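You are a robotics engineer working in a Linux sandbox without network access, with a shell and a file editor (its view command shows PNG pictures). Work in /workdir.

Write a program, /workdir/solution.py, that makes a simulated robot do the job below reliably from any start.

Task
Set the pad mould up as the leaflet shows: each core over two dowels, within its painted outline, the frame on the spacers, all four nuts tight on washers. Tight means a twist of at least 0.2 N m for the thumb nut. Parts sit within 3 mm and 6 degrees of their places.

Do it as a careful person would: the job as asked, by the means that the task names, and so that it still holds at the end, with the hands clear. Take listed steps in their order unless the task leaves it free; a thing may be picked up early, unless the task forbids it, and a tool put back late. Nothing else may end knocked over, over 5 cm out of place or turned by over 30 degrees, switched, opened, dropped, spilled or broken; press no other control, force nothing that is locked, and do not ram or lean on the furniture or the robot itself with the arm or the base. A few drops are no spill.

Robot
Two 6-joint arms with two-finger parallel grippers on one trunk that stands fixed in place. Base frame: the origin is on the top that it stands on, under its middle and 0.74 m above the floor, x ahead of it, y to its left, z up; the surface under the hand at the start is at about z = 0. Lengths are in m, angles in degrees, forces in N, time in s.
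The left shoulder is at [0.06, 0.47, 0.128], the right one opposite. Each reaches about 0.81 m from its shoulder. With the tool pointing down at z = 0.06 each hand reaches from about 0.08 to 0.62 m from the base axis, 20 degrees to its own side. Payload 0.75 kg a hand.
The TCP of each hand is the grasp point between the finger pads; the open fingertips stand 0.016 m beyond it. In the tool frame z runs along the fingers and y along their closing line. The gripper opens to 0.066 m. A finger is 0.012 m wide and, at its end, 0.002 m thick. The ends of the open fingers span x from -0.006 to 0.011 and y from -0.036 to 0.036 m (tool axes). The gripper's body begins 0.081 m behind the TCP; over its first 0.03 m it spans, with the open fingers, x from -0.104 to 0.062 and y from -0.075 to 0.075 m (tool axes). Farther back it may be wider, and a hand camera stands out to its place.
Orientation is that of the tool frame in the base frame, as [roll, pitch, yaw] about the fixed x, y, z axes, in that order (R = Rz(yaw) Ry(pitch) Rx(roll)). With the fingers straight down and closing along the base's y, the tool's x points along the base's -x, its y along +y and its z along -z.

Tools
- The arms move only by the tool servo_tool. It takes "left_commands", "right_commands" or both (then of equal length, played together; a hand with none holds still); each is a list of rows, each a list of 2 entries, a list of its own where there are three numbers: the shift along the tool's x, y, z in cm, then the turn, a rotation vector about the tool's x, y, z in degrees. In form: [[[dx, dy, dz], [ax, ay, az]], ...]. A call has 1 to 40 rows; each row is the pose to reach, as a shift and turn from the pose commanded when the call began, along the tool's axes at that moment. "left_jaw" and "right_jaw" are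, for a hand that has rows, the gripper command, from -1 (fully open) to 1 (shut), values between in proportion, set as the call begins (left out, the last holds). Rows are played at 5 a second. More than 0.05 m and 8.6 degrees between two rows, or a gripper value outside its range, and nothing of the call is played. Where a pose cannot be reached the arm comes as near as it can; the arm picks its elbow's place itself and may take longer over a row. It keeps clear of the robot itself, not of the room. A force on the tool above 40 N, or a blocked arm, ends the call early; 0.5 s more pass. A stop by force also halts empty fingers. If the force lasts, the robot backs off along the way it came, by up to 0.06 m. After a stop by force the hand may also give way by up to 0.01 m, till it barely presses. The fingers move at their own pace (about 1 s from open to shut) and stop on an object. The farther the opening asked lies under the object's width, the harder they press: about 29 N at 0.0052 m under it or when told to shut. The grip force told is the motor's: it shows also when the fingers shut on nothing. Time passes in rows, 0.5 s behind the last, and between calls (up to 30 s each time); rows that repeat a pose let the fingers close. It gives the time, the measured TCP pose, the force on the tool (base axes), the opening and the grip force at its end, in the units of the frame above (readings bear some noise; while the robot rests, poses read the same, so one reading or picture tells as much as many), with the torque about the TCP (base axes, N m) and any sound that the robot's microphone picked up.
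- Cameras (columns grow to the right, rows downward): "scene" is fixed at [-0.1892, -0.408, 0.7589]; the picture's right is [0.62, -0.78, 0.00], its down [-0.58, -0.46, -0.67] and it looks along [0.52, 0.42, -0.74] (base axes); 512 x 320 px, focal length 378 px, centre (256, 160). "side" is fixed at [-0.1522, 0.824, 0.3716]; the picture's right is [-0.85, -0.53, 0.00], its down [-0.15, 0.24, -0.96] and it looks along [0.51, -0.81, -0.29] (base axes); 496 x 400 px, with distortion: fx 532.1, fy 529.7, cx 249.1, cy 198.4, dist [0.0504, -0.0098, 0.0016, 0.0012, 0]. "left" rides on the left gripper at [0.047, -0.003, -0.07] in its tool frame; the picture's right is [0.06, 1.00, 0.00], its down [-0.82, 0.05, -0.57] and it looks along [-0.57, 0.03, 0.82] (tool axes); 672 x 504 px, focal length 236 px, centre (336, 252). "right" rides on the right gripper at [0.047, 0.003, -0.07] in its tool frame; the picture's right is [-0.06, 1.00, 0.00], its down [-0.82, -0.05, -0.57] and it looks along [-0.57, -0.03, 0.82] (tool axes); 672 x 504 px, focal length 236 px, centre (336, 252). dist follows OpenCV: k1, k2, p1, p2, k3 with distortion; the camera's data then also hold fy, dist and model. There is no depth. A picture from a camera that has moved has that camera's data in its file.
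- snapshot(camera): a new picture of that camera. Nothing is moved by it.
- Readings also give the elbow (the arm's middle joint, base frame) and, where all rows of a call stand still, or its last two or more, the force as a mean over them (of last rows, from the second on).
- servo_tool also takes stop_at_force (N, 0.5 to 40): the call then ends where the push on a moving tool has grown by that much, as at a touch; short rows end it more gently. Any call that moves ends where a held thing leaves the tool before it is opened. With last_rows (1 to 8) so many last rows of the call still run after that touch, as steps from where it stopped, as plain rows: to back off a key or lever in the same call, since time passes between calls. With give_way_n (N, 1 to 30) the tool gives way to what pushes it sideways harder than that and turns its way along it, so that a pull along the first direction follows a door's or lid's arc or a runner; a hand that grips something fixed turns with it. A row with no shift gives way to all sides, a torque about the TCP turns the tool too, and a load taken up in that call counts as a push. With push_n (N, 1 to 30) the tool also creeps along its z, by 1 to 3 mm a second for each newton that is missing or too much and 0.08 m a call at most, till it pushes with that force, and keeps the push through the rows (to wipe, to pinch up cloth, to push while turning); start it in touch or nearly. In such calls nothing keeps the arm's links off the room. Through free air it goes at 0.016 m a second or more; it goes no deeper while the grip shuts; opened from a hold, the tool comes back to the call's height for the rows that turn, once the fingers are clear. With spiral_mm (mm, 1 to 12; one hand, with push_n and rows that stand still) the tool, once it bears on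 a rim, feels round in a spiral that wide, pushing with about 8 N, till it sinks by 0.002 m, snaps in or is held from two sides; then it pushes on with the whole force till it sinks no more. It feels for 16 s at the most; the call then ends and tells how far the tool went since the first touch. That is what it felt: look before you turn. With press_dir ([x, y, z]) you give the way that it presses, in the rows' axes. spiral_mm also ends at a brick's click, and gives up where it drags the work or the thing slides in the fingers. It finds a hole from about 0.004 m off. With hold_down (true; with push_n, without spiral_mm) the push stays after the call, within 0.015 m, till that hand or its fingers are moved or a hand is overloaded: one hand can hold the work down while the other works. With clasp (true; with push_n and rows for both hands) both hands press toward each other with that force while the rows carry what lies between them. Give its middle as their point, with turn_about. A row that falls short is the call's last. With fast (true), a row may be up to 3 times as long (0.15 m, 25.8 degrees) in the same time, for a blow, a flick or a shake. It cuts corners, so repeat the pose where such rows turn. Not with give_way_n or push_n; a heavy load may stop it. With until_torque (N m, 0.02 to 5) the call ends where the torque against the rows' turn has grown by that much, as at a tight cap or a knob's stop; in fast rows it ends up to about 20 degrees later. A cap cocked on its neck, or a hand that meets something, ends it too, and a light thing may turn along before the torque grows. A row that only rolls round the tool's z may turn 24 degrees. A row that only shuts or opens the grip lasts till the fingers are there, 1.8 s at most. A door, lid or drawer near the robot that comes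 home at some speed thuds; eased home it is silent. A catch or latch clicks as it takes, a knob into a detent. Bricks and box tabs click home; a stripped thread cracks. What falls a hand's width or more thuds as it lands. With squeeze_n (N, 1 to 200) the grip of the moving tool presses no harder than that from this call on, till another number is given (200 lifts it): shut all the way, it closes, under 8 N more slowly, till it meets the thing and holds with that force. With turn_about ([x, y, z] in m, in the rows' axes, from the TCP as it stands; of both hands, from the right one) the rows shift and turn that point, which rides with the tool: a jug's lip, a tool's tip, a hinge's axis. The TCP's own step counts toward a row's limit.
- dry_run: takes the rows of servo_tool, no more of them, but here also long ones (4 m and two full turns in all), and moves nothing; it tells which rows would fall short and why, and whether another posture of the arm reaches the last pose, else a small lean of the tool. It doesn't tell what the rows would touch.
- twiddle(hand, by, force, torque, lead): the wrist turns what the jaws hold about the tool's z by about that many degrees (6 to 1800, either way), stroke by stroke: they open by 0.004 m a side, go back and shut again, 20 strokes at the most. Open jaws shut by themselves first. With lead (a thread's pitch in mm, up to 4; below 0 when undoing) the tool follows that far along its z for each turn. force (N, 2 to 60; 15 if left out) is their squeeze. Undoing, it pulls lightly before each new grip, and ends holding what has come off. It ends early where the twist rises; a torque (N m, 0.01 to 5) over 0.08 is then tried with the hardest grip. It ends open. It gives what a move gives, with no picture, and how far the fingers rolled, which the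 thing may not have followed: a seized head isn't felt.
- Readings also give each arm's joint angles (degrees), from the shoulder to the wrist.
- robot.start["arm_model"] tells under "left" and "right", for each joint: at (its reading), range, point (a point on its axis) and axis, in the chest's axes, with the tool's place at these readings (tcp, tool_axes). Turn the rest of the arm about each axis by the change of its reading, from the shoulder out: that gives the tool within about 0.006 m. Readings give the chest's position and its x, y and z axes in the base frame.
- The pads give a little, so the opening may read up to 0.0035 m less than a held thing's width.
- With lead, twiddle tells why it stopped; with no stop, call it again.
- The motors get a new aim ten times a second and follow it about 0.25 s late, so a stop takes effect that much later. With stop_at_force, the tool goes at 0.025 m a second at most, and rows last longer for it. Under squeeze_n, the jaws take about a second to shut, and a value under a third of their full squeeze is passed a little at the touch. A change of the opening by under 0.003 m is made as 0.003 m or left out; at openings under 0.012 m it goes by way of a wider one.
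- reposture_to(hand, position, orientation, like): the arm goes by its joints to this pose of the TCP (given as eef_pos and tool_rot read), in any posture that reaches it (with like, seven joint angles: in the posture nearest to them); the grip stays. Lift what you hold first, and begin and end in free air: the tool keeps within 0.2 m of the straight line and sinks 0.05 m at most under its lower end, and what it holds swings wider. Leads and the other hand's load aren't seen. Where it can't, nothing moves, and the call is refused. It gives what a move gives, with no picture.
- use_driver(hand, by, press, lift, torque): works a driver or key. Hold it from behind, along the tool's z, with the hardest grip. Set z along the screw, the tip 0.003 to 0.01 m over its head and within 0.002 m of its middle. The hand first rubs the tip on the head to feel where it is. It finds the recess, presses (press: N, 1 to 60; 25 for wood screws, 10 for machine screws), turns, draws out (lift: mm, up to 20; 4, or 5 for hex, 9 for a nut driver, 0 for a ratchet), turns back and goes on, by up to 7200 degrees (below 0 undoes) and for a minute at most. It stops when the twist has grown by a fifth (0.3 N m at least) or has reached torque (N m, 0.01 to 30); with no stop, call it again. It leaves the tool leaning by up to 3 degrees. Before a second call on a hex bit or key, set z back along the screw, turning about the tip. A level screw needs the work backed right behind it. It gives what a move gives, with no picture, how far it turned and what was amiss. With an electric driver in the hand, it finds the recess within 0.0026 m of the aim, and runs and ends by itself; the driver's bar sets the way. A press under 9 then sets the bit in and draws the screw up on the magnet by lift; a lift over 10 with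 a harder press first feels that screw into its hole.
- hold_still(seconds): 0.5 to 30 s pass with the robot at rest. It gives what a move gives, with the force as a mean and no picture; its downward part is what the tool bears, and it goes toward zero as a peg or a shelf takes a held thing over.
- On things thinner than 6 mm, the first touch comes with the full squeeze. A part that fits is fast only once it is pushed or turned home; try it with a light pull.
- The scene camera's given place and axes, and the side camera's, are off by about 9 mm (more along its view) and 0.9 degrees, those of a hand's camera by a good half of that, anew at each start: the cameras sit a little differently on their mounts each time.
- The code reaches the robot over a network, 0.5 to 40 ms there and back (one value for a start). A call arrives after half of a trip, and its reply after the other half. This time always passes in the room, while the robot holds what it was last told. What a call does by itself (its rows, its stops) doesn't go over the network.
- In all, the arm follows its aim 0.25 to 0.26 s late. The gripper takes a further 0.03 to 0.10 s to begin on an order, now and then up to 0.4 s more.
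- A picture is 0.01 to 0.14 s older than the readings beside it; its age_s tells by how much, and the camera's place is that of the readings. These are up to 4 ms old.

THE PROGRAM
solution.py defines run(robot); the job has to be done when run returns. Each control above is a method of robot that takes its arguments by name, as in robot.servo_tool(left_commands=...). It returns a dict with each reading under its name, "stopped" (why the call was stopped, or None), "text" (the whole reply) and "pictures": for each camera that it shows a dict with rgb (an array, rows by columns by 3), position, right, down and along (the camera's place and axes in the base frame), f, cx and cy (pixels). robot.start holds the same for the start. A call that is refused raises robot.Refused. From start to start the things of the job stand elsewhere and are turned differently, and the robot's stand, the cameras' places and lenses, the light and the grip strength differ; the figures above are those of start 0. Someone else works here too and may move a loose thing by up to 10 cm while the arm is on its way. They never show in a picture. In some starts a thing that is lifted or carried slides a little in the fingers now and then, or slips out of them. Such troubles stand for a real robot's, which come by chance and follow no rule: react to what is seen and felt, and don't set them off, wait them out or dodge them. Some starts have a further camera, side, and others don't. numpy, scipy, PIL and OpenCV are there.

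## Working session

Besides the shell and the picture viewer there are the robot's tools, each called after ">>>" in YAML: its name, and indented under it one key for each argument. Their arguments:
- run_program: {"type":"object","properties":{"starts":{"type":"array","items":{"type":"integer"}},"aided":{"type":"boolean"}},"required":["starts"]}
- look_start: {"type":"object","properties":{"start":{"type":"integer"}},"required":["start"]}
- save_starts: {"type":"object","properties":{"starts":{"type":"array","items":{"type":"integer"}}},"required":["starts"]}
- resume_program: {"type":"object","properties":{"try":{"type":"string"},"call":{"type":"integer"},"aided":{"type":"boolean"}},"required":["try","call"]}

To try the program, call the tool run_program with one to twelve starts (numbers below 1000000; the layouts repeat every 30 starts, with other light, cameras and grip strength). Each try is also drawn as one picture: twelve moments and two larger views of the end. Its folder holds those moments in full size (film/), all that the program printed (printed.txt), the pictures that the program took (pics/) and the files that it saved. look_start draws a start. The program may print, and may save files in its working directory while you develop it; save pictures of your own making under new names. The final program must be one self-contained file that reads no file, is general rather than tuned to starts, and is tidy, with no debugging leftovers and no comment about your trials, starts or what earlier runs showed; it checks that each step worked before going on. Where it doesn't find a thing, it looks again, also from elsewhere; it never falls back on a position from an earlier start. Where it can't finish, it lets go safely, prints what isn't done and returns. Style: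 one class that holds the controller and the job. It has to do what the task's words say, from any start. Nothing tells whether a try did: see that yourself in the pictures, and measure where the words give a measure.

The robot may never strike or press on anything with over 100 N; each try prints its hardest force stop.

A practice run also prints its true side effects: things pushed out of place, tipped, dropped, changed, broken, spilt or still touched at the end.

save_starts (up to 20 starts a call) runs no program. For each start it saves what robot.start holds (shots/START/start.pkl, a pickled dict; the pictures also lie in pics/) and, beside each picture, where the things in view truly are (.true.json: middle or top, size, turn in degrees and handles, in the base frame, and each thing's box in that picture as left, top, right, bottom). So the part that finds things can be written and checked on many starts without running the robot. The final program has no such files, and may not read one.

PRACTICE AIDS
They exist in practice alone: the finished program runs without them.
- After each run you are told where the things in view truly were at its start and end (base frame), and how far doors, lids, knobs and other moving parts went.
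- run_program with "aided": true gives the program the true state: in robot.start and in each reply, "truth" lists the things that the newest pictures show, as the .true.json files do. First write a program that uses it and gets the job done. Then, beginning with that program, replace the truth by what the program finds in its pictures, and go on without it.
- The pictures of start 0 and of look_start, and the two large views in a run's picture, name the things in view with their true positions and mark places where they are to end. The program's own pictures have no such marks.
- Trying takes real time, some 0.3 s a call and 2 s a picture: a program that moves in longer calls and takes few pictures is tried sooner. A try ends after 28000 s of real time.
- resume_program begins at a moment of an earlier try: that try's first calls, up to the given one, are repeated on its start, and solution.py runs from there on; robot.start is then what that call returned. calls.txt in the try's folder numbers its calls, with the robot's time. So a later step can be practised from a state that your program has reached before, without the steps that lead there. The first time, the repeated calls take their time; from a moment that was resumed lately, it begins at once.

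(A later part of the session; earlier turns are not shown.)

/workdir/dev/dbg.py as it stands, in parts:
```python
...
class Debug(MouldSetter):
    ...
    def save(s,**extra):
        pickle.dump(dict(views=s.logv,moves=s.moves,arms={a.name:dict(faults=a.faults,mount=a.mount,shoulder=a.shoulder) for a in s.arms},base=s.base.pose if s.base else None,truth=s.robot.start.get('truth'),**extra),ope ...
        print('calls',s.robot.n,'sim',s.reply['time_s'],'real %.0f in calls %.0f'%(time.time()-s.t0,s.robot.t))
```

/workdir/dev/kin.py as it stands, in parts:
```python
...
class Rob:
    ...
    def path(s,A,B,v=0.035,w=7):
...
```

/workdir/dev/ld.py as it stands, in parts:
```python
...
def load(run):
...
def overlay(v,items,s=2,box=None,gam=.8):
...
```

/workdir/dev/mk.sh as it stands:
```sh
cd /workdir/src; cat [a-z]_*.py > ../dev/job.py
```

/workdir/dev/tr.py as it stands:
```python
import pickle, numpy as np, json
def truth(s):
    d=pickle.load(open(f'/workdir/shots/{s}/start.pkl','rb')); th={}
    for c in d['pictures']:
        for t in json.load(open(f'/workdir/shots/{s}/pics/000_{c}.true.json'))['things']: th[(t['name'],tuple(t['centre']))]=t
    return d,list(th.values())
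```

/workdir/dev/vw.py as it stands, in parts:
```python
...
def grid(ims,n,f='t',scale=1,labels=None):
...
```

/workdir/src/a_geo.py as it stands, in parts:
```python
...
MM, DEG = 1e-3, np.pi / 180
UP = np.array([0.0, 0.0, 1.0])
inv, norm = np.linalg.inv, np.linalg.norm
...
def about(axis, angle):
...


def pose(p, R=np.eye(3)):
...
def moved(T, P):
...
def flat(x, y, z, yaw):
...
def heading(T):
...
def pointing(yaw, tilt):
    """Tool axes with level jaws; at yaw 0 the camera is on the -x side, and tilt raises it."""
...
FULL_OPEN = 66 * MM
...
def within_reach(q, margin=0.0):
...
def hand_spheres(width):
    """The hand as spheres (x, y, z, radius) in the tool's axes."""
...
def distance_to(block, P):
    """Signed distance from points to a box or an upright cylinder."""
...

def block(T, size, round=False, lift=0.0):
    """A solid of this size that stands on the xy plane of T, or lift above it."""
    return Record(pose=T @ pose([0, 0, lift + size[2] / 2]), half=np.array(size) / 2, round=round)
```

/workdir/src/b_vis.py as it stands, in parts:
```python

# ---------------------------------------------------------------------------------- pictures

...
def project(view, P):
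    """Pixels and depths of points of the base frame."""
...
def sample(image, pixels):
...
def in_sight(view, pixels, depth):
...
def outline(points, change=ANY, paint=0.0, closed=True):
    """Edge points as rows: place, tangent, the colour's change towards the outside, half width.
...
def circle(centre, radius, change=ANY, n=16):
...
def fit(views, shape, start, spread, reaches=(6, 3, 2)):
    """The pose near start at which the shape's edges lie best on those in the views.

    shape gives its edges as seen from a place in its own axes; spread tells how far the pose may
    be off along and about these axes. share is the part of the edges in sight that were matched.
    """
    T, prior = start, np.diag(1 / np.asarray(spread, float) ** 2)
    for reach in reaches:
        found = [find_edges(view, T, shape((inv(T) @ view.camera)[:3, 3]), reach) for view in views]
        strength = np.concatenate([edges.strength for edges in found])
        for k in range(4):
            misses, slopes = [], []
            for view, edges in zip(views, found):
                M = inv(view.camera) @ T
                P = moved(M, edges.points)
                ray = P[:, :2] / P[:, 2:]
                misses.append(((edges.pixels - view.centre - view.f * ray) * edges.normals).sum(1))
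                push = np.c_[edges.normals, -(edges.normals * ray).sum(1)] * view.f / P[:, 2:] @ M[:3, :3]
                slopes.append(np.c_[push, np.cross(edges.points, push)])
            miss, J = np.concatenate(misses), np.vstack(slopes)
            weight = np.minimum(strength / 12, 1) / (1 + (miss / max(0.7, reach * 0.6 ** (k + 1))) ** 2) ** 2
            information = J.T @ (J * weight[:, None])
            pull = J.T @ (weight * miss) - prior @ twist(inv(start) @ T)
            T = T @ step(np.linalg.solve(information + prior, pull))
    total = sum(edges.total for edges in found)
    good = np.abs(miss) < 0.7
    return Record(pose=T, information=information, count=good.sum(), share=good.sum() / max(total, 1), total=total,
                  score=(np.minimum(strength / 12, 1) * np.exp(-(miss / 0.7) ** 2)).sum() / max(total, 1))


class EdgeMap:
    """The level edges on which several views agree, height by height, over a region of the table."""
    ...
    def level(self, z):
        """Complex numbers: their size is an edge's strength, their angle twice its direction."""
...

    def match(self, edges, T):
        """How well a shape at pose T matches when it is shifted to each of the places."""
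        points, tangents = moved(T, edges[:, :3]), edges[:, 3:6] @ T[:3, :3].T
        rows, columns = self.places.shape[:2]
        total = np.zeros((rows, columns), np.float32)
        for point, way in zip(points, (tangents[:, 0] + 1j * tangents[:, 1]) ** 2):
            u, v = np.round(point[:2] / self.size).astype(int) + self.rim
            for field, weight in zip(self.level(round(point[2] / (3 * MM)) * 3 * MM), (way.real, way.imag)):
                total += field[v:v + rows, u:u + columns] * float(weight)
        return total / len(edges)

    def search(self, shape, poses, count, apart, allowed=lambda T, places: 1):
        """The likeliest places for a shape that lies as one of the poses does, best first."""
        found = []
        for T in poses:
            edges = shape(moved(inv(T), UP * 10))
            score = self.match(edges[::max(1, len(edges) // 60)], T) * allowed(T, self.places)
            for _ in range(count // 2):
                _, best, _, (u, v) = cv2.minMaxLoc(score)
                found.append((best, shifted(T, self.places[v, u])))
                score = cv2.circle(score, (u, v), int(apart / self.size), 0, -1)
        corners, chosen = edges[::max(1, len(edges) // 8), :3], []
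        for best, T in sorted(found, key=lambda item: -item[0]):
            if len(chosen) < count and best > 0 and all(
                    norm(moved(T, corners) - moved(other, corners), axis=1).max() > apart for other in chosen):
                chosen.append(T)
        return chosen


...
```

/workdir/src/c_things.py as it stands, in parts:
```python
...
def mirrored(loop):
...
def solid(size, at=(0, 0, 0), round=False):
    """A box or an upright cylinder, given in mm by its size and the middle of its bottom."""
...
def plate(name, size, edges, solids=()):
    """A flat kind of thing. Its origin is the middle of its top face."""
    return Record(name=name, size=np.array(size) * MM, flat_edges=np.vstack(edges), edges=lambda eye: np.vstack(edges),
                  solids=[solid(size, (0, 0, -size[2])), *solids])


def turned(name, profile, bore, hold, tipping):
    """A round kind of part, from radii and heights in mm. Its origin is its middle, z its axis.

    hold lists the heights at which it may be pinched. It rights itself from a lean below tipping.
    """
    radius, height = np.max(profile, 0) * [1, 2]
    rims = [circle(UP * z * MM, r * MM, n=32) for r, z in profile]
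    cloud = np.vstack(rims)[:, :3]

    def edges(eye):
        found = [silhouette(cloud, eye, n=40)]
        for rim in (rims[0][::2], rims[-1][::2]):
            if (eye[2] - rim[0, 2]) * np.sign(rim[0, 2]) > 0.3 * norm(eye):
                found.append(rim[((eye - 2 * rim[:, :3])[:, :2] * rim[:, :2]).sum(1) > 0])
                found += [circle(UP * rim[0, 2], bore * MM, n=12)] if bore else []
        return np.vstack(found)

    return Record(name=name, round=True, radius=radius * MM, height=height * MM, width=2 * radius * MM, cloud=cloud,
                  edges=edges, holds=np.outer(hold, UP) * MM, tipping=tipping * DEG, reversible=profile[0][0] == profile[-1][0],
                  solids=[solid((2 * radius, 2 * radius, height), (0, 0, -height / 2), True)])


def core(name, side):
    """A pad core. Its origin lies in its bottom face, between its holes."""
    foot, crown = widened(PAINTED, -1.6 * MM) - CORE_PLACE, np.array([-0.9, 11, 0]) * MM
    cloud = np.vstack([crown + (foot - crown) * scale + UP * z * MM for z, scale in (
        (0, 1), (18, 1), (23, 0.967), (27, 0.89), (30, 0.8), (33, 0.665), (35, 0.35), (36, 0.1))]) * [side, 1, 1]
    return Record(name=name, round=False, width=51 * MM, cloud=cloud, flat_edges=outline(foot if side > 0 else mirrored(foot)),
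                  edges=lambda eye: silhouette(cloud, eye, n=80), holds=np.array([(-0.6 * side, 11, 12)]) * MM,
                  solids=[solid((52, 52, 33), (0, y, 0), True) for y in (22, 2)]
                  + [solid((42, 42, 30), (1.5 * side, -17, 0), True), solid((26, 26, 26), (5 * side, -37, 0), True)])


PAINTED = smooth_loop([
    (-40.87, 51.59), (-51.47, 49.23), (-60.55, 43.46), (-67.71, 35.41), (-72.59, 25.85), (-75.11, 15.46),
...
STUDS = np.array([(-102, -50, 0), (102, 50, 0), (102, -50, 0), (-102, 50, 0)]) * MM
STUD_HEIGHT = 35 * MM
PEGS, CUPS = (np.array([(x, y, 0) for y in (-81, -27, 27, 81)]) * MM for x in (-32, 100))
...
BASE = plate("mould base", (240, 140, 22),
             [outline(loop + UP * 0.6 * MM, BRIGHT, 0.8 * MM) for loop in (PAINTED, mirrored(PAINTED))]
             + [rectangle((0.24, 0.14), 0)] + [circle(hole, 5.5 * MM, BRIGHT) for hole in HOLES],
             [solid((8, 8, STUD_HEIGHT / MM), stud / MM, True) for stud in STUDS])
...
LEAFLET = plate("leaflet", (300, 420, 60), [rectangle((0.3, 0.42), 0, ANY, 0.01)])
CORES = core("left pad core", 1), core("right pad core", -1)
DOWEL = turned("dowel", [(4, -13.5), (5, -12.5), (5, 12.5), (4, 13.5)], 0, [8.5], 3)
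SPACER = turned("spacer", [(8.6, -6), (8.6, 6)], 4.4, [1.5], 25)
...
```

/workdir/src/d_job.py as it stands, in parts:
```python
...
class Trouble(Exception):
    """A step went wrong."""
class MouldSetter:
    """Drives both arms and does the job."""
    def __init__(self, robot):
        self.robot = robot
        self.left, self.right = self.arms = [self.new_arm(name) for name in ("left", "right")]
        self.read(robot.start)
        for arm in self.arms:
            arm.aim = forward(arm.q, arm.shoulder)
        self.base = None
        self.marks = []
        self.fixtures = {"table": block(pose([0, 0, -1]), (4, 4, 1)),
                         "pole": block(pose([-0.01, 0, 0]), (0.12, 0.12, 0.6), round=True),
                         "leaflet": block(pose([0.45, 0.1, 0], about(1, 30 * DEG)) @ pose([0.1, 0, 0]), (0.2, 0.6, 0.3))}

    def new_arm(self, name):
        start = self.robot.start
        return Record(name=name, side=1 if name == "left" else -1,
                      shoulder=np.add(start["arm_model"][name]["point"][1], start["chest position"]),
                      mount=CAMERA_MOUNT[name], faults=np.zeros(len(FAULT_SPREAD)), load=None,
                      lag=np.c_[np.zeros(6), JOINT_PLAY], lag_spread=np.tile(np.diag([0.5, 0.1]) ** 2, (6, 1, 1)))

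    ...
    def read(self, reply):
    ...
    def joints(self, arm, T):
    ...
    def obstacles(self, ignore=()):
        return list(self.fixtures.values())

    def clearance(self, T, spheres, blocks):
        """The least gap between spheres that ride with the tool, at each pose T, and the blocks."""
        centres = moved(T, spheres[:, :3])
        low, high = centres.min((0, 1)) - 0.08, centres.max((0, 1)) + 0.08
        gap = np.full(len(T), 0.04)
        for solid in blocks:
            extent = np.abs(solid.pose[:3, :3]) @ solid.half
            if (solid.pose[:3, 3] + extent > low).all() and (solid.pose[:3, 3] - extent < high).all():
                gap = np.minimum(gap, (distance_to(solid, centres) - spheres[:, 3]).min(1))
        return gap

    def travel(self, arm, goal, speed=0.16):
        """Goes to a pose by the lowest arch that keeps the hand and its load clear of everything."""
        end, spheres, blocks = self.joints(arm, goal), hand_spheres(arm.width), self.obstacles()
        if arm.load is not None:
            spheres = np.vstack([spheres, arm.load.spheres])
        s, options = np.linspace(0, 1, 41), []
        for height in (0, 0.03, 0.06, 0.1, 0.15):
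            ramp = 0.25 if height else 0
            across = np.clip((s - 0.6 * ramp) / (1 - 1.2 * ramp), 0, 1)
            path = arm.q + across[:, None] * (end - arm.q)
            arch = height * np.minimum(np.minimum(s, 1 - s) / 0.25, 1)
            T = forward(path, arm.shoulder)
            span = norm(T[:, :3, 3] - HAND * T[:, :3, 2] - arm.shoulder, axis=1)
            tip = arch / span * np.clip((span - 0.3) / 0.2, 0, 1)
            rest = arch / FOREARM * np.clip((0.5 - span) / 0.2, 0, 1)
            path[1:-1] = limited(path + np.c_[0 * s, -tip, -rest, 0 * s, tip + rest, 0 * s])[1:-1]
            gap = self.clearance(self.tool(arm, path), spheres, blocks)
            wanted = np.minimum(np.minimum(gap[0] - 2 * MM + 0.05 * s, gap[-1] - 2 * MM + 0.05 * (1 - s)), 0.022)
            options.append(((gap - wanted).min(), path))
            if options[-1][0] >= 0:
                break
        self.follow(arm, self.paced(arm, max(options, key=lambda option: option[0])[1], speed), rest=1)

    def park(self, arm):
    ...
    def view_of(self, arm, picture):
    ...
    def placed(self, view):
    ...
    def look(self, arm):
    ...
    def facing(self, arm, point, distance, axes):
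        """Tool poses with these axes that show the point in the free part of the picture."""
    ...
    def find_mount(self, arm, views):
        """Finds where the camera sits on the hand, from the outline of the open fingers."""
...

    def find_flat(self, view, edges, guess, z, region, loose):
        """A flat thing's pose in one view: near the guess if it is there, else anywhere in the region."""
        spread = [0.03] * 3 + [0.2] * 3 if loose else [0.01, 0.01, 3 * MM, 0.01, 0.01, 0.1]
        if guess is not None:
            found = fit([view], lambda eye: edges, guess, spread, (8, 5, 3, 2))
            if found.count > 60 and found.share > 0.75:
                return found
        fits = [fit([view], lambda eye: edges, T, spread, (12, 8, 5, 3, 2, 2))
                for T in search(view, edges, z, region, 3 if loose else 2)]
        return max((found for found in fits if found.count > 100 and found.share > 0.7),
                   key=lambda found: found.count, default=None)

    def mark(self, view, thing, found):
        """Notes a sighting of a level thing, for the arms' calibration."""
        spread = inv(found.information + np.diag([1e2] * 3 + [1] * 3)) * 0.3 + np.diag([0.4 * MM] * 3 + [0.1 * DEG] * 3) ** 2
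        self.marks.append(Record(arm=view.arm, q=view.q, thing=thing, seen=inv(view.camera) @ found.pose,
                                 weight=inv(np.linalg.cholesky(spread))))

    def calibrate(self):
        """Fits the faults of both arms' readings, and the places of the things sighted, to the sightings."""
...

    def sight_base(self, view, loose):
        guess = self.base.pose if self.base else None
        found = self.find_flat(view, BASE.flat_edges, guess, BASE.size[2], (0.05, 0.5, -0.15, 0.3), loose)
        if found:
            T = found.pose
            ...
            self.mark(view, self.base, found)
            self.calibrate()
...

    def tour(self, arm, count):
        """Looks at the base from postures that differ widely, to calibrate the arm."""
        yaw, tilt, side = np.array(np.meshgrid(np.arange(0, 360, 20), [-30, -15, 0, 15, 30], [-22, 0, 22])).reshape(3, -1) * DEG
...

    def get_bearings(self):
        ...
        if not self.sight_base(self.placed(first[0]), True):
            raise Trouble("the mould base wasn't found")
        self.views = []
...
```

View /workdir/v/t.png

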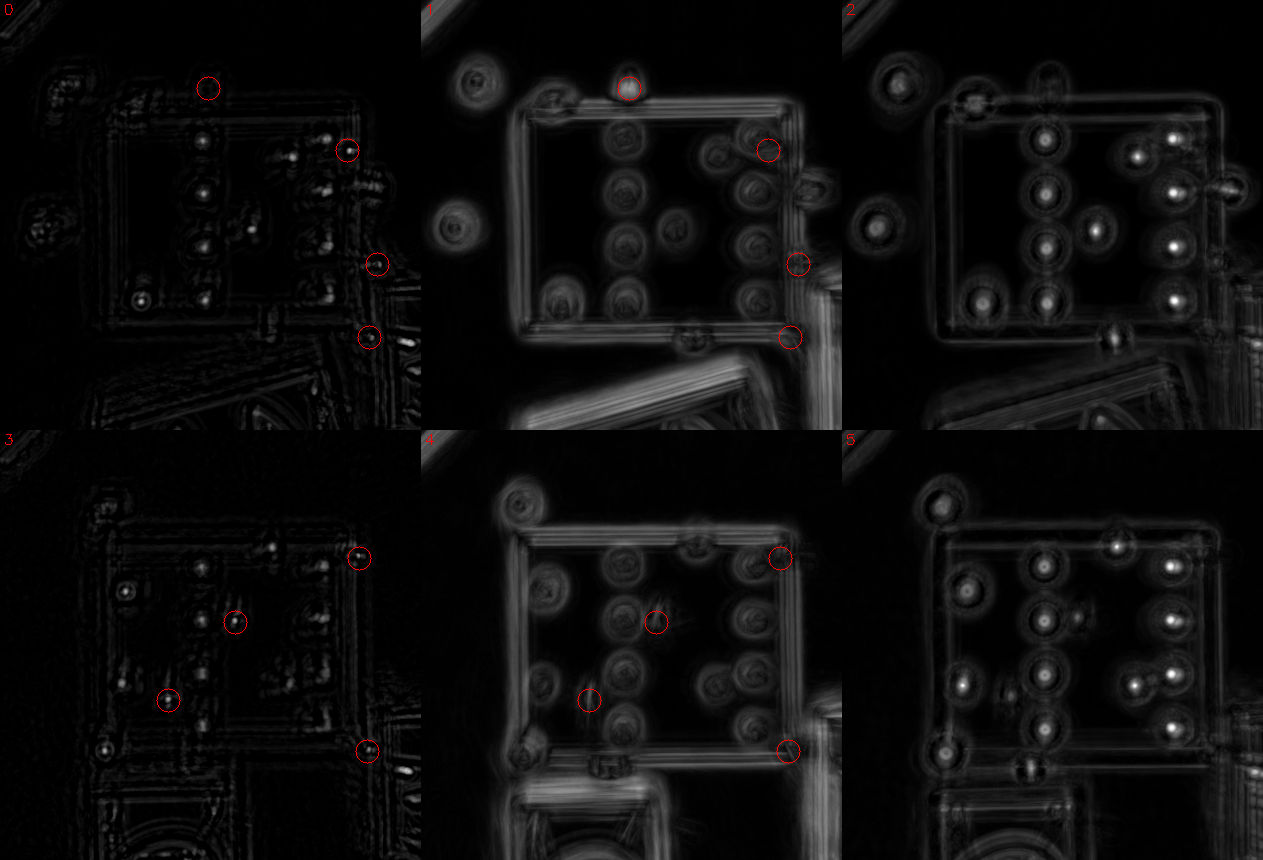

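```bash
cd /workdir/src; python - <<'E'
s=open('b_vis.py').read()
a=s.index('    def match(self'); b=s.index('    def search(self')
s=s[:a]+'''    def match(self, edges, T):
        """How well a shape at pose T matches, on the whole and on its worst side, when shifted to each place."""
        points, tangents = moved(T, edges[:, :3]), edges[:, 3:6] @ T[:3, :3].T
        ways = (tangents[:, 0] + 1j * tangents[:, 1]) * np.exp(-1j * np.arctan2(-T[0, 1], T[1, 1]))
        sides = np.round(np.angle(ways) / (np.pi / 2)).astype(int) % 4
        rows, columns = self.places.shape[:2]
        totals = np.zeros((4, rows, columns), np.float32)
        for point, way, side in zip(points, (tangents[:, 0] + 1j * tangents[:, 1]) ** 2, sides):
            u, v = np.round(point[:2] / self.size).astype(int) + self.rim
            for field, weight in zip(self.level(round(point[2] / (3 * MM)) * 3 * MM), (way.real, way.imag)):
                totals[side] += field[v:v + rows, u:u + columns] * float(weight)
        return totals.sum(0) / len(edges) + np.min([total / max((sides == k).sum(), 1) for k, total in enumerate(totals)], 0)

'''+s[b:]
s=s.replace('''            score = self.match(edges[::max(1, len(edges) // 60)], T) * allowed(T, self.places)''','''            score = self.match(edges[::max(1, len(edges) // 60)], T) * allowed(T)''').replace('allowed=lambda T, places: 1','allowed=lambda T: 1')
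s=s.replace('''    T, prior = start, np.diag(1 / np.asarray(spread, float) ** 2)
''','''    T, prior = start, np.diag(1 / np.maximum(spread, 1e-6) ** 2)
''')
open('b_vis.py','w').write(s)

s=open('c_things.py').read()
s=s.replace('''def turned(name, profile, bore, hold, tipping):''','''def turned(name, profile, bore, hold, tipping, leans, coloured):''')
s=s.replace('''    hold lists the heights at which it may be pinched. It rights itself from a lean below tipping.
''','''    hold lists the heights at which it may be pinched. It rights itself from a lean below tipping,
    and may be found at these leans. coloured tells whether a colour can be its own.
''')
s=s.replace('''                  edges=edges, holds=np.outer(hold, UP) * MM, tipping=tipping * DEG, reversible=profile[0][0] == profile[-1][0],
''','''                  edges=edges, holds=np.outer(hold, UP) * MM, tipping=tipping * DEG, leans=np.array(leans) * DEG,
                  reversible=profile[0][0] == profile[-1][0], coloured=coloured,
                  face=circle(UP * (height / 2 - 1) * MM, (bore + radius) / 2 * MM, n=12)[:, :3],
''')
a=s.index('DOWEL = turned')
s=s[:a]+'''DOWEL = turned("dowel", [(4, -13.5), (5, -12.5), (5, 12.5), (4, 13.5)], 0, [8.5], 3, [0, 90], steely)
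SPACER = turned("spacer", [(8.6, -6), (8.6, 6)], 4.4, [1.5], 25, [0, 38, 90], black)
WASHER = turned("washer", [(11.6, -3), (11.6, 3)], 4.4, [1], 40, [0, 25], steely)
NUT = turned("thumb nut", [(7.5, -7), (12.5, -3), (12.5, 7)], 4.2, [2], 20, [0, 42, 90, 180], brassy)
'''
s=s.replace('''PAINTED = smooth_loop''','''def steely(r, g, b):
    return (np.abs(r - b) < 0.09 * (r + g + b)) & (2 * g - r - b < 0.08 * (r + g + b)) & (g > 65)


def black(r, g, b):
    return r + g + b < 190


def brassy(r, g, b):
    return (r - b > 0.15 * (r + g + b)) & (g - b > 0.55 * (r - b))


PAINTED = smooth_loop''',1)
s=s.replace('''    return Record(name=name, size=np.array(size) * MM, flat_edges=np.vstack(edges), edges=lambda eye: np.vstack(edges),
''','''    edges = np.vstack(edges)
    return Record(name=name, round=False, size=np.array(size) * MM, edges=lambda eye: edges,
''')
s=s.replace('''cloud=cloud, flat_edges=outline(foot if side > 0 else mirrored(foot)),
''','''cloud=cloud,
''')
open('c_things.py','w').write(s)

s=open('d_job.py').read()
a=s.index('    def find_flat'); b=s.index('    def mark(')
s=s[:a]+s[b:]
a=s.index('    def sight_base'); b=s.index('    def tour(')
s=s[:a]+s[b:]
a=s.index('    def tour(')
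s=s[:a]
a=s.index('        self.base = None'); b=s.index('    def new_arm')
s=s[:a]+'''        self.marks, self.things = [], []
        self.base = self.frame = self.rack = self.board = None
        self.leaflet = Record(kind=LEAFLET, pose=self.leaning_leaflet(0.45, 0.1))
        self.fixtures = [solid((4000, 4000, 1000), (0, 0, -1000)), solid((120, 120, 600), (-10, 0, 0), True)]
        self.fixtures += [solid((width, width, height), (*arm.shoulder[:2] / MM, 0), True)
                          for arm in self.arms for width, height in ((225, 25), (130, 170))]

'''+s[b:]
s=s.replace('''        return list(self.fixtures.values())
''','''        """The solids of everything known that isn't in a hand."""
        skipped = [*ignore, self.left.load, self.right.load]
        return self.fixtures + [Record(pose=thing.pose @ part.pose, half=part.half, round=part.round)
                                for thing in [self.leaflet, *self.things] if not any(thing is other for other in skipped)
                                for part in thing.kind.solids]
''')
open('d_job.py','w').write(s)
s=open('a_geo.py').read()
s=s[:s.index('def block(')].rstrip()+'\n'
open('a_geo.py','w').write(s)
E
cat > e_find.py <<'E'
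    def surfaces(self):
        """The flat tops on which things can lie, as solids."""
        plates = [thing for thing in (self.rack, self.board, self.base, self.frame)
                  if thing and all(thing is not arm.load for arm in self.arms)]
        return [self.fixtures[0]] + [Record(pose=thing.pose @ thing.kind.solids[0].pose, half=thing.kind.solids[0].half, round=False)
                                     for thing in plates]

    def ground(self, points, margin=0.0):
        """The height of the highest flat top within margin of the points."""
        height = np.zeros(np.shape(points)[:-1])
        for top in self.surfaces()[1:]:
            over = (np.abs(moved(inv(top.pose), points)[..., :2]) < top.half[:2] + margin).all(-1)
            height = np.maximum(height, over * (top.pose[2, 3] + top.half[2]))
        return height

    def search_large(self, views, kind, z, region, loose=False):
        """The best fit of a large thing that lies level, with its origin at height z, within the region."""
        margin = norm(kind.edges(UP)[:, :2], axis=1).max()
        size = max(margin / 50, 1.5 * MM) * (1.3 if loose else 1)
        poses = [flat(0, 0, z, yaw) for yaw in np.arange(0, 2 * np.pi, 2.5 * size / margin)]
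        spread = [0.03] * 3 + [0.2] * 3 if loose else [0.01, 0.01, 4 * MM, 0.01, 0.01, 0.1]
        fits = [fit(views, kind.edges, T, spread, (12, 8, 5, 3, 2, 2))
                for T in EdgeMap(views, region, margin, size, 1.2).search(kind.edges, poses, 8, margin / 5)]
        return sorted((found for found in fits if found.count > 40), key=lambda found: -found.score * found.count ** 0.5)

    def sight(self, view, thing, loose=False):
        """Finds a flat thing near its known pose in one view, and notes that for the calibration."""
        spread = [0.03] * 3 + [0.2] * 3 if loose else [5 * MM, 5 * MM, 4 * MM, 0.015, 0.015, 0.03]
        found = fit([view], thing.kind.edges, thing.pose, spread, (8, 5, 3, 2))
        if loose and (found.count < 100 or found.share < 0.75):
            region = np.repeat(thing.pose[:2, 3], 2) + np.array([-1, 1, -1, 1]) * 0.08
            found = (self.search_large([view], thing.kind, thing.pose[2, 3], region, True) + [found])[0]
        if found.count > 60 and found.share > 0.7:
            self.mark(view, thing, found)
            return found

    def add(self, kind, T):
        self.things.append(Record(kind=kind, pose=T, placed=False))
        return self.things[-1]

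    def add_large(self, views, kind, z, region, loose=False):
        fits = self.search_large(views, kind, z, region, loose)
        if fits and fits[0].share > (0.7 if len(views) == 1 else 0.4):
            return self.add(kind, flat(*fits[0].pose[:2, 3], z, heading(fits[0].pose)))

    def leaning_leaflet(self, x, y):
        return pose([x, y, 7 * MM], about(1, -60 * DEG)) @ pose([LEAFLET.size[0] / 2, 0, 0])

    def find_leaflet(self, views):
        """Fits the leaflet, which leans behind the base, so that the hands can keep off it."""
        views = sorted(views, key=lambda view: -view.camera[0, 2])[:3]
        fits = [fit(views, LEAFLET.edges, self.leaning_leaflet(x, y), [0.01, 0.03, 0.02, 0.05, 0.02, 0.05], (20, 12, 6, 3))
                for x in np.arange(0.44, 0.6, 0.025) for y in np.arange(0.02, 0.2, 0.035)]
        best = max(fits, key=lambda found: found.count)
        if best.share > 0.4:
            self.leaflet.pose = best.pose

    def resting_poses(self, kind, z):
        """The ways in which a round part may rest on a top at height z."""
        poses = []
        for lean in kind.leans:
            yaws = np.arange(0, 180 if kind.reversible and lean > 1.5 else 360, 20) if np.sin(lean) > 0.1 else [0]
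            height = z + kind.radius * np.sin(lean) + kind.height / 2 * abs(np.cos(lean))
            poses += [pose(UP * height, about(2, yaw * DEG) @ about(1, lean)) for yaw in yaws]
        return poses

    def fit_part(self, views, kind, T, slack=4 * MM):
        """Fits a round part near T. Its score tells how well each view shows it there, colour included."""
        views = [view for view in views if in_sight(view, *project(view, moved(T, kind.cloud))).mean() > 0.6]
        views = sorted(views, key=lambda view: norm(view.camera[:3, 3] - T[:3, 3]))[:7]
        if not views:
            return Record(pose=T, score=0)
        spread = [slack, slack, 0.5 * MM, 0, 0, 0] if abs(T[2, 2]) > 0.999 else [slack] * 3 + [0.3, 0.3, 0]
        found = fit(views, kind.edges, T, spread, (6, 4, 3, 2))
        scores = [fit([view], kind.edges, found.pose, [0.6 * MM] * 3 + [0] * 3, (2,)).score for view in views]
        colours = np.concatenate([sample(view.rgb, project(view, moved(found.pose, kind.face))[0][None])[0] for view in views])
        found.score = np.sum(scores) / (len(views) + 0.5) * min(kind.coloured(*colours.T.astype(float)).mean() / 0.7, 1)
        return found

    def search_parts(self, views, region, kinds):
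        """Adds round parts that the views show within the region, till there are four of each kind."""
        edge_map = EdgeMap(views, region, 0.02, MM, 0.6)
        places = edge_map.places
        low, high = self.ground(places, -0.012), self.ground(places, 0.012)
        for kind in kinds:
            wanted = 4 - sum(thing.kind is kind for thing in self.things)
            if not wanted:
                continue
            solids = self.obstacles()[1:]

            def allowed(T):
                bottom = moved(T, kind.cloud)[:, 2].min()
                return (bottom > low - 2 * MM) & (bottom < high + (9 if kind is WASHER else 4) * MM) & free

            free = np.min([distance_to(part, places + UP * (high[..., None] + 6 * MM)) for part in solids if part.round], 0) > 3 * MM
            heights = {0.0, *np.unique(high)} | ({self.rack.pose[2, 3] + PEG_HEIGHT} if kind is WASHER and self.rack else set())
            free |= kind is WASHER
            poses = [T for z in heights for T in self.resting_poses(kind, z)]
            fits = [self.fit_part(views, kind, T) for upright in (True, False) for T in edge_map.search(
                kind.edges, [T for T in poses if (abs(T[2, 2]) > 0.999) == upright], 16, 0.6 * kind.radius, allowed)]
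            for found in sorted(fits, key=lambda found: -found.score):
                gap = min(distance_to(part, found.pose[:3, 3]) for part in self.obstacles())
                if wanted and found.score > 0.25 and gap > 2 * MM:
                    self.add(kind, found.pose).score = found.score
                    wanted -= 1

    def vantage(self, arm, point, distance):
        """Takes the hand's camera to where it looks down on a point, if the arm can get there."""
        yaw, tilt = np.array(np.meshgrid(np.arange(0, 360, 15), np.arange(-40, 41, 10))).reshape(2, -1) * DEG
        poses = self.facing(arm, point, distance, pointing(yaw, tilt))
        q = self.joints(arm, poses)
        good = within_reach(q, 2 * DEG) & (self.clearance(poses, self.spheres(arm), self.obstacles()) > 0.025)
        if good.any():
            self.travel(arm, poses[np.argmin(np.abs(tilt) + 0.1 * norm(q - arm.q, axis=1) + 0.1 * np.abs(q[:, 5]) + 9 * ~good)])
        return good.any()

    def survey(self, arm, xs, ys, distance):
        """Views of a grid of points on the table."""
        points = [np.array([x, y, 0.01]) for k, y in enumerate(ys) for x in xs[::(-1) ** k]]
        return [self.look(arm) for point in points if self.vantage(arm, point, distance)]

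    def tour(self, arm, count):
        """Looks at the base from postures that differ widely, to calibrate the arm."""
        yaw, tilt, side = np.array(np.meshgrid(np.arange(0, 360, 20), [-30, -15, 0, 15, 30], [-22, 0, 22])).reshape(3, -1) * DEG
        axes = pointing(yaw, tilt) @ about(0, side)
        poses = np.concatenate([self.facing(arm, self.base.pose[:3, 3], d, axes) for d in (0.2, 0.26)])
        q = self.joints(arm, poses)
        good = within_reach(q, 4 * DEG) & (q[:, 2] > 36 * DEG) & (q[:, 4] > 30 * DEG) & (np.abs(q[:, 5]) < 125 * DEG)
        good &= self.clearance(poses, hand_spheres(FULL_OPEN), self.obstacles()) > 0.035
        poses, q = poses[good], q[good] * [2, 2, 1.5, 1, 1, 0.6]
        chosen = [int(np.argmax(poses[:, 2, 3] - 0.5 * poses[:, 2, 2] - 0.1 * np.abs(q[:, 5])))]
        while len(chosen) < count:
            chosen.append(int(np.argmax(norm(q[:, None] - q[chosen], axis=2).min(1))))
        here, views = chosen[0], []
        while chosen:
            here = min(chosen, key=lambda k: norm(q[k] - q[here]))
            chosen.remove(here)
            self.travel(arm, poses[here])
            views.append(self.look(arm))
            if self.sight(views[-1], self.base, sum(mark.arm is arm for mark in self.marks) < 4):
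                self.calibrate()
        return views

    def refresh(self, views, things):
        """Improves the calibration by the flat things in these views, and places the views anew."""
        for view in views:
            for thing in things:
                if thing:
                    self.sight(view, thing)
        self.calibrate()
        return [self.placed(view) for view in views]

    def get_bearings(self):
        first = [self.view_of(arm, self.robot.start["pictures"][arm.name]) for arm in self.arms]
        for view in first:
            self.find_mount(view.arm, [view])
        self.park(self.right)
        self.base = self.add_large([self.placed(first[0])], BASE, BASE.size[2], (0.05, 0.5, -0.15, 0.3), True)
        if not self.base:
            raise Trouble("the mould base wasn't found")
        self.sight(first[0], self.base, True)
        self.calibrate()
        views = self.tour(self.left, 8)
        self.find_mount(self.left, views + first[:1])
        self.find_leaflet(self.refresh(views, []))
        self.tag = "large"
        views = self.survey(self.left, [0.21, 0.32, 0.43], [0.27, 0.43], 0.24)
        self.park(self.left)
        self.tag = "tour"
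        views = self.tour(self.right, 8)
        self.find_mount(self.right, views + first[1:])
        self.calibrate()
        self.tag = "parts"
        views = self.survey(self.right, [0.17, 0.25, 0.33, 0.41, 0.49], [-0.05, -0.17, -0.29], 0.19)
E
python - <<'E'
s=open('/workdir/src/d_job.py').read()
s=s.replace('''        end, spheres, blocks = self.joints(arm, goal), hand_spheres(arm.width), self.obstacles()
        if arm.load is not None:
            spheres = np.vstack([spheres, arm.load.spheres])
''','''        end, spheres, blocks = self.joints(arm, goal), self.spheres(arm), self.obstacles()
''')
s=s.replace('''    def clearance(self''','''    def spheres(self, arm):
        """The hand and its load, as spheres in the tool's axes."""
        spheres = hand_spheres(arm.width)
        if arm.load:
            spheres = np.vstack([spheres, np.c_[moved(arm.held, arm.load.kind.spheres[:, :3]), arm.load.kind.spheres[:, 3]]])
        return spheres

    def clearance(self''')
open('/workdir/src/d_job.py','w').write(s)
s=open('/workdir/src/c_things.py').read()
s=s.replace('STUD_HEIGHT = 35 * MM','STUD_HEIGHT, PEG_HEIGHT = 35 * MM, 7 * MM')
open('/workdir/src/c_things.py','w').write(s)
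E
cd ../dev; sh mk.sh; sed -i 's/base=s.base.pose if s.base else None,/base=s.base.pose if s.base else None,leaflet=s.leaflet.pose,marks=[dict(h=m.arm.name,q=m.q,name=m.thing.kind.name,seen=m.seen,weight=m.weight) for m in s.marks],/' dbg.py
cat > t2.py <<'E'
from dbg import *
from tr import truth
class R:
    def __init__(s,d): s.start=d
for s in range(30):
    d,th=truth(s); J=MouldSetter(R(d)); v=J.view_of(J.left,d['pictures']['left']); t=time.time()
    f=J.search_large([v],BASE,.022,(0.05,.5,-.15,.3),True); b=[t for t in th if t['name']=='mould base'][0]
    print(s,'%d %.2f %.0f'%(f[0].count,f[0].share,(heading(f[0].pose)/DEG-b['yaw']+180)%360-180) if f else None,end=' | ')
print(time.time()-t)
E
python t2.py
```

```text
0 382 0.94 1 | 1 363 0.89 1 | 2 380 0.93 -5 | 3 269 0.95 -1 | 4 363 0.99 -1 | 5 144 0.35 103 | 6 338 0.99 -1 | 7 332 0.94 0 | 8 361 0.94 5 | 9 354 0.95 3 | 10 338 0.94 -3 | 11 351 0.98 3 | 12 306 0.95 0 | 13 370 0.99 1 | 14 286 0.97 1 | 15 340 0.99 -3 | 16 317 0.89 -1 | 17 179 0.90 -2 | 18 338 0.96 -0 | 19 351 0.94 0 | 20 370 0.91 0 | 21 365 0.98 -1 | 22 138 0.98 -7 | 23 284 0.96 -0 | 24 281 0.93 6 | 25 347 0.99 1 | 26 244 0.96 5 | 27 373 0.91 1 | 28 387 0.95 -2 | 29 341 0.99 -1 | 0.3770129680633545
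```

```bash
cd /workdir/dev; cat > t3.py <<'E'
from ld import *
from tr import truth
class R:
    def __init__(s,d): s.start=d
d,th=truth(5); J=MouldSetter(R(d)); v=J.view_of(J.left,d['pictures']['left'])
b=[t for t in th if t['name']=='mould base'][0]; print(b)
M=EdgeMap([v],(0.05,.5,-.15,.3),.139,.0036,1.2); P=M.search(BASE.edges,[flat(0,0,.022,y) for y in np.arange(0,6.28,.065)],8,.028)
print([(T[:2,3].round(2),round(heading(T)/DEG)) for T in P])
f=M.level(.021); grid([overlay(v,[(P[0],BASE.edges)],1),cv2.resize((np.hypot(*f)*255).astype(np.uint8),(504,504))],2,scale=.8)
E
python t3.py
```

```text
{'name': 'mould base', 'centre': [0.244, 0.013, 0.029], 'size': [0.24, 0.14, 0.057], 'yaw': 167.0, 'tilt': 0, 'foot_top_z': [0.0, 0.057], 'box': [228, 178, 365, 250]}
[(array([0.4, 0.3]), -88), (array([0.4, 0.3]), 86), (array([0.4 , 0.25]), -88), (array([0.4, 0.3]), -103), (array([0.4 , 0.26]), 86), (array([0.4 , 0.21]), -92), (array([0.39, 0.26]), -103), (array([0.41, 0.25]), -73)]
```

View /workdir/v/t.png

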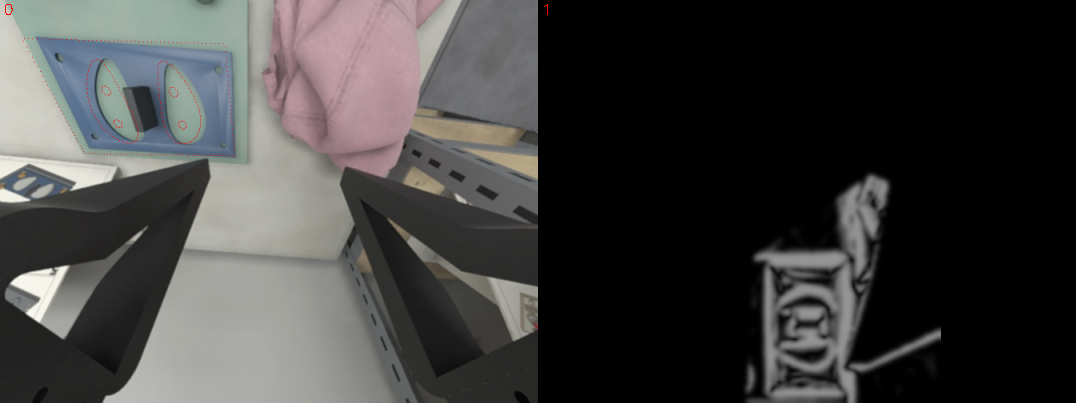

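```bash
cd /workdir/src; python - <<'E'
s=open('e_find.py').read()
a=s.index('        self.base = self.add_large([self.placed'); b=s.index('        views = self.tour(self.left, 8)')
s=s[:a]+'''        self.find_base(self.left)
'''+s[b:]
s=s.replace('''    def get_bearings(self):''','''    def find_base(self, arm):
        for x, y in (0.28, 0.08), (0.2, 0.18), (0.36, 0.18), (0.24, 0), (0.3, 0.3):
            if self.vantage(arm, np.array([x, y, 0]), 0.3):
                view = self.look(arm)
                self.base = self.add_large([view], BASE, BASE.size[2], (0.05, 0.55, -0.2, 0.35), True)
                if self.base and self.sight(view, self.base, True):
                    return self.calibrate()
                self.things.clear()
        raise Trouble("the mould base wasn't found")

    def get_bearings(self):''')
open('e_find.py','w').write(s)
E
cd ..; sh dev/mk.sh; cat > solution.py <<'E'
import sys; sys.path.insert(0,'/workdir/dev')
from dbg import *
def run(robot):
    J=Debug(robot)
    try:
        J.tag='tour'; J.get_bearings()
        print([sum(m.arm is a for m in J.marks) for a in J.arms],J.leaflet.pose[:3,3]*1000)
    finally: J.save()
E
```

```text
(no output)
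```

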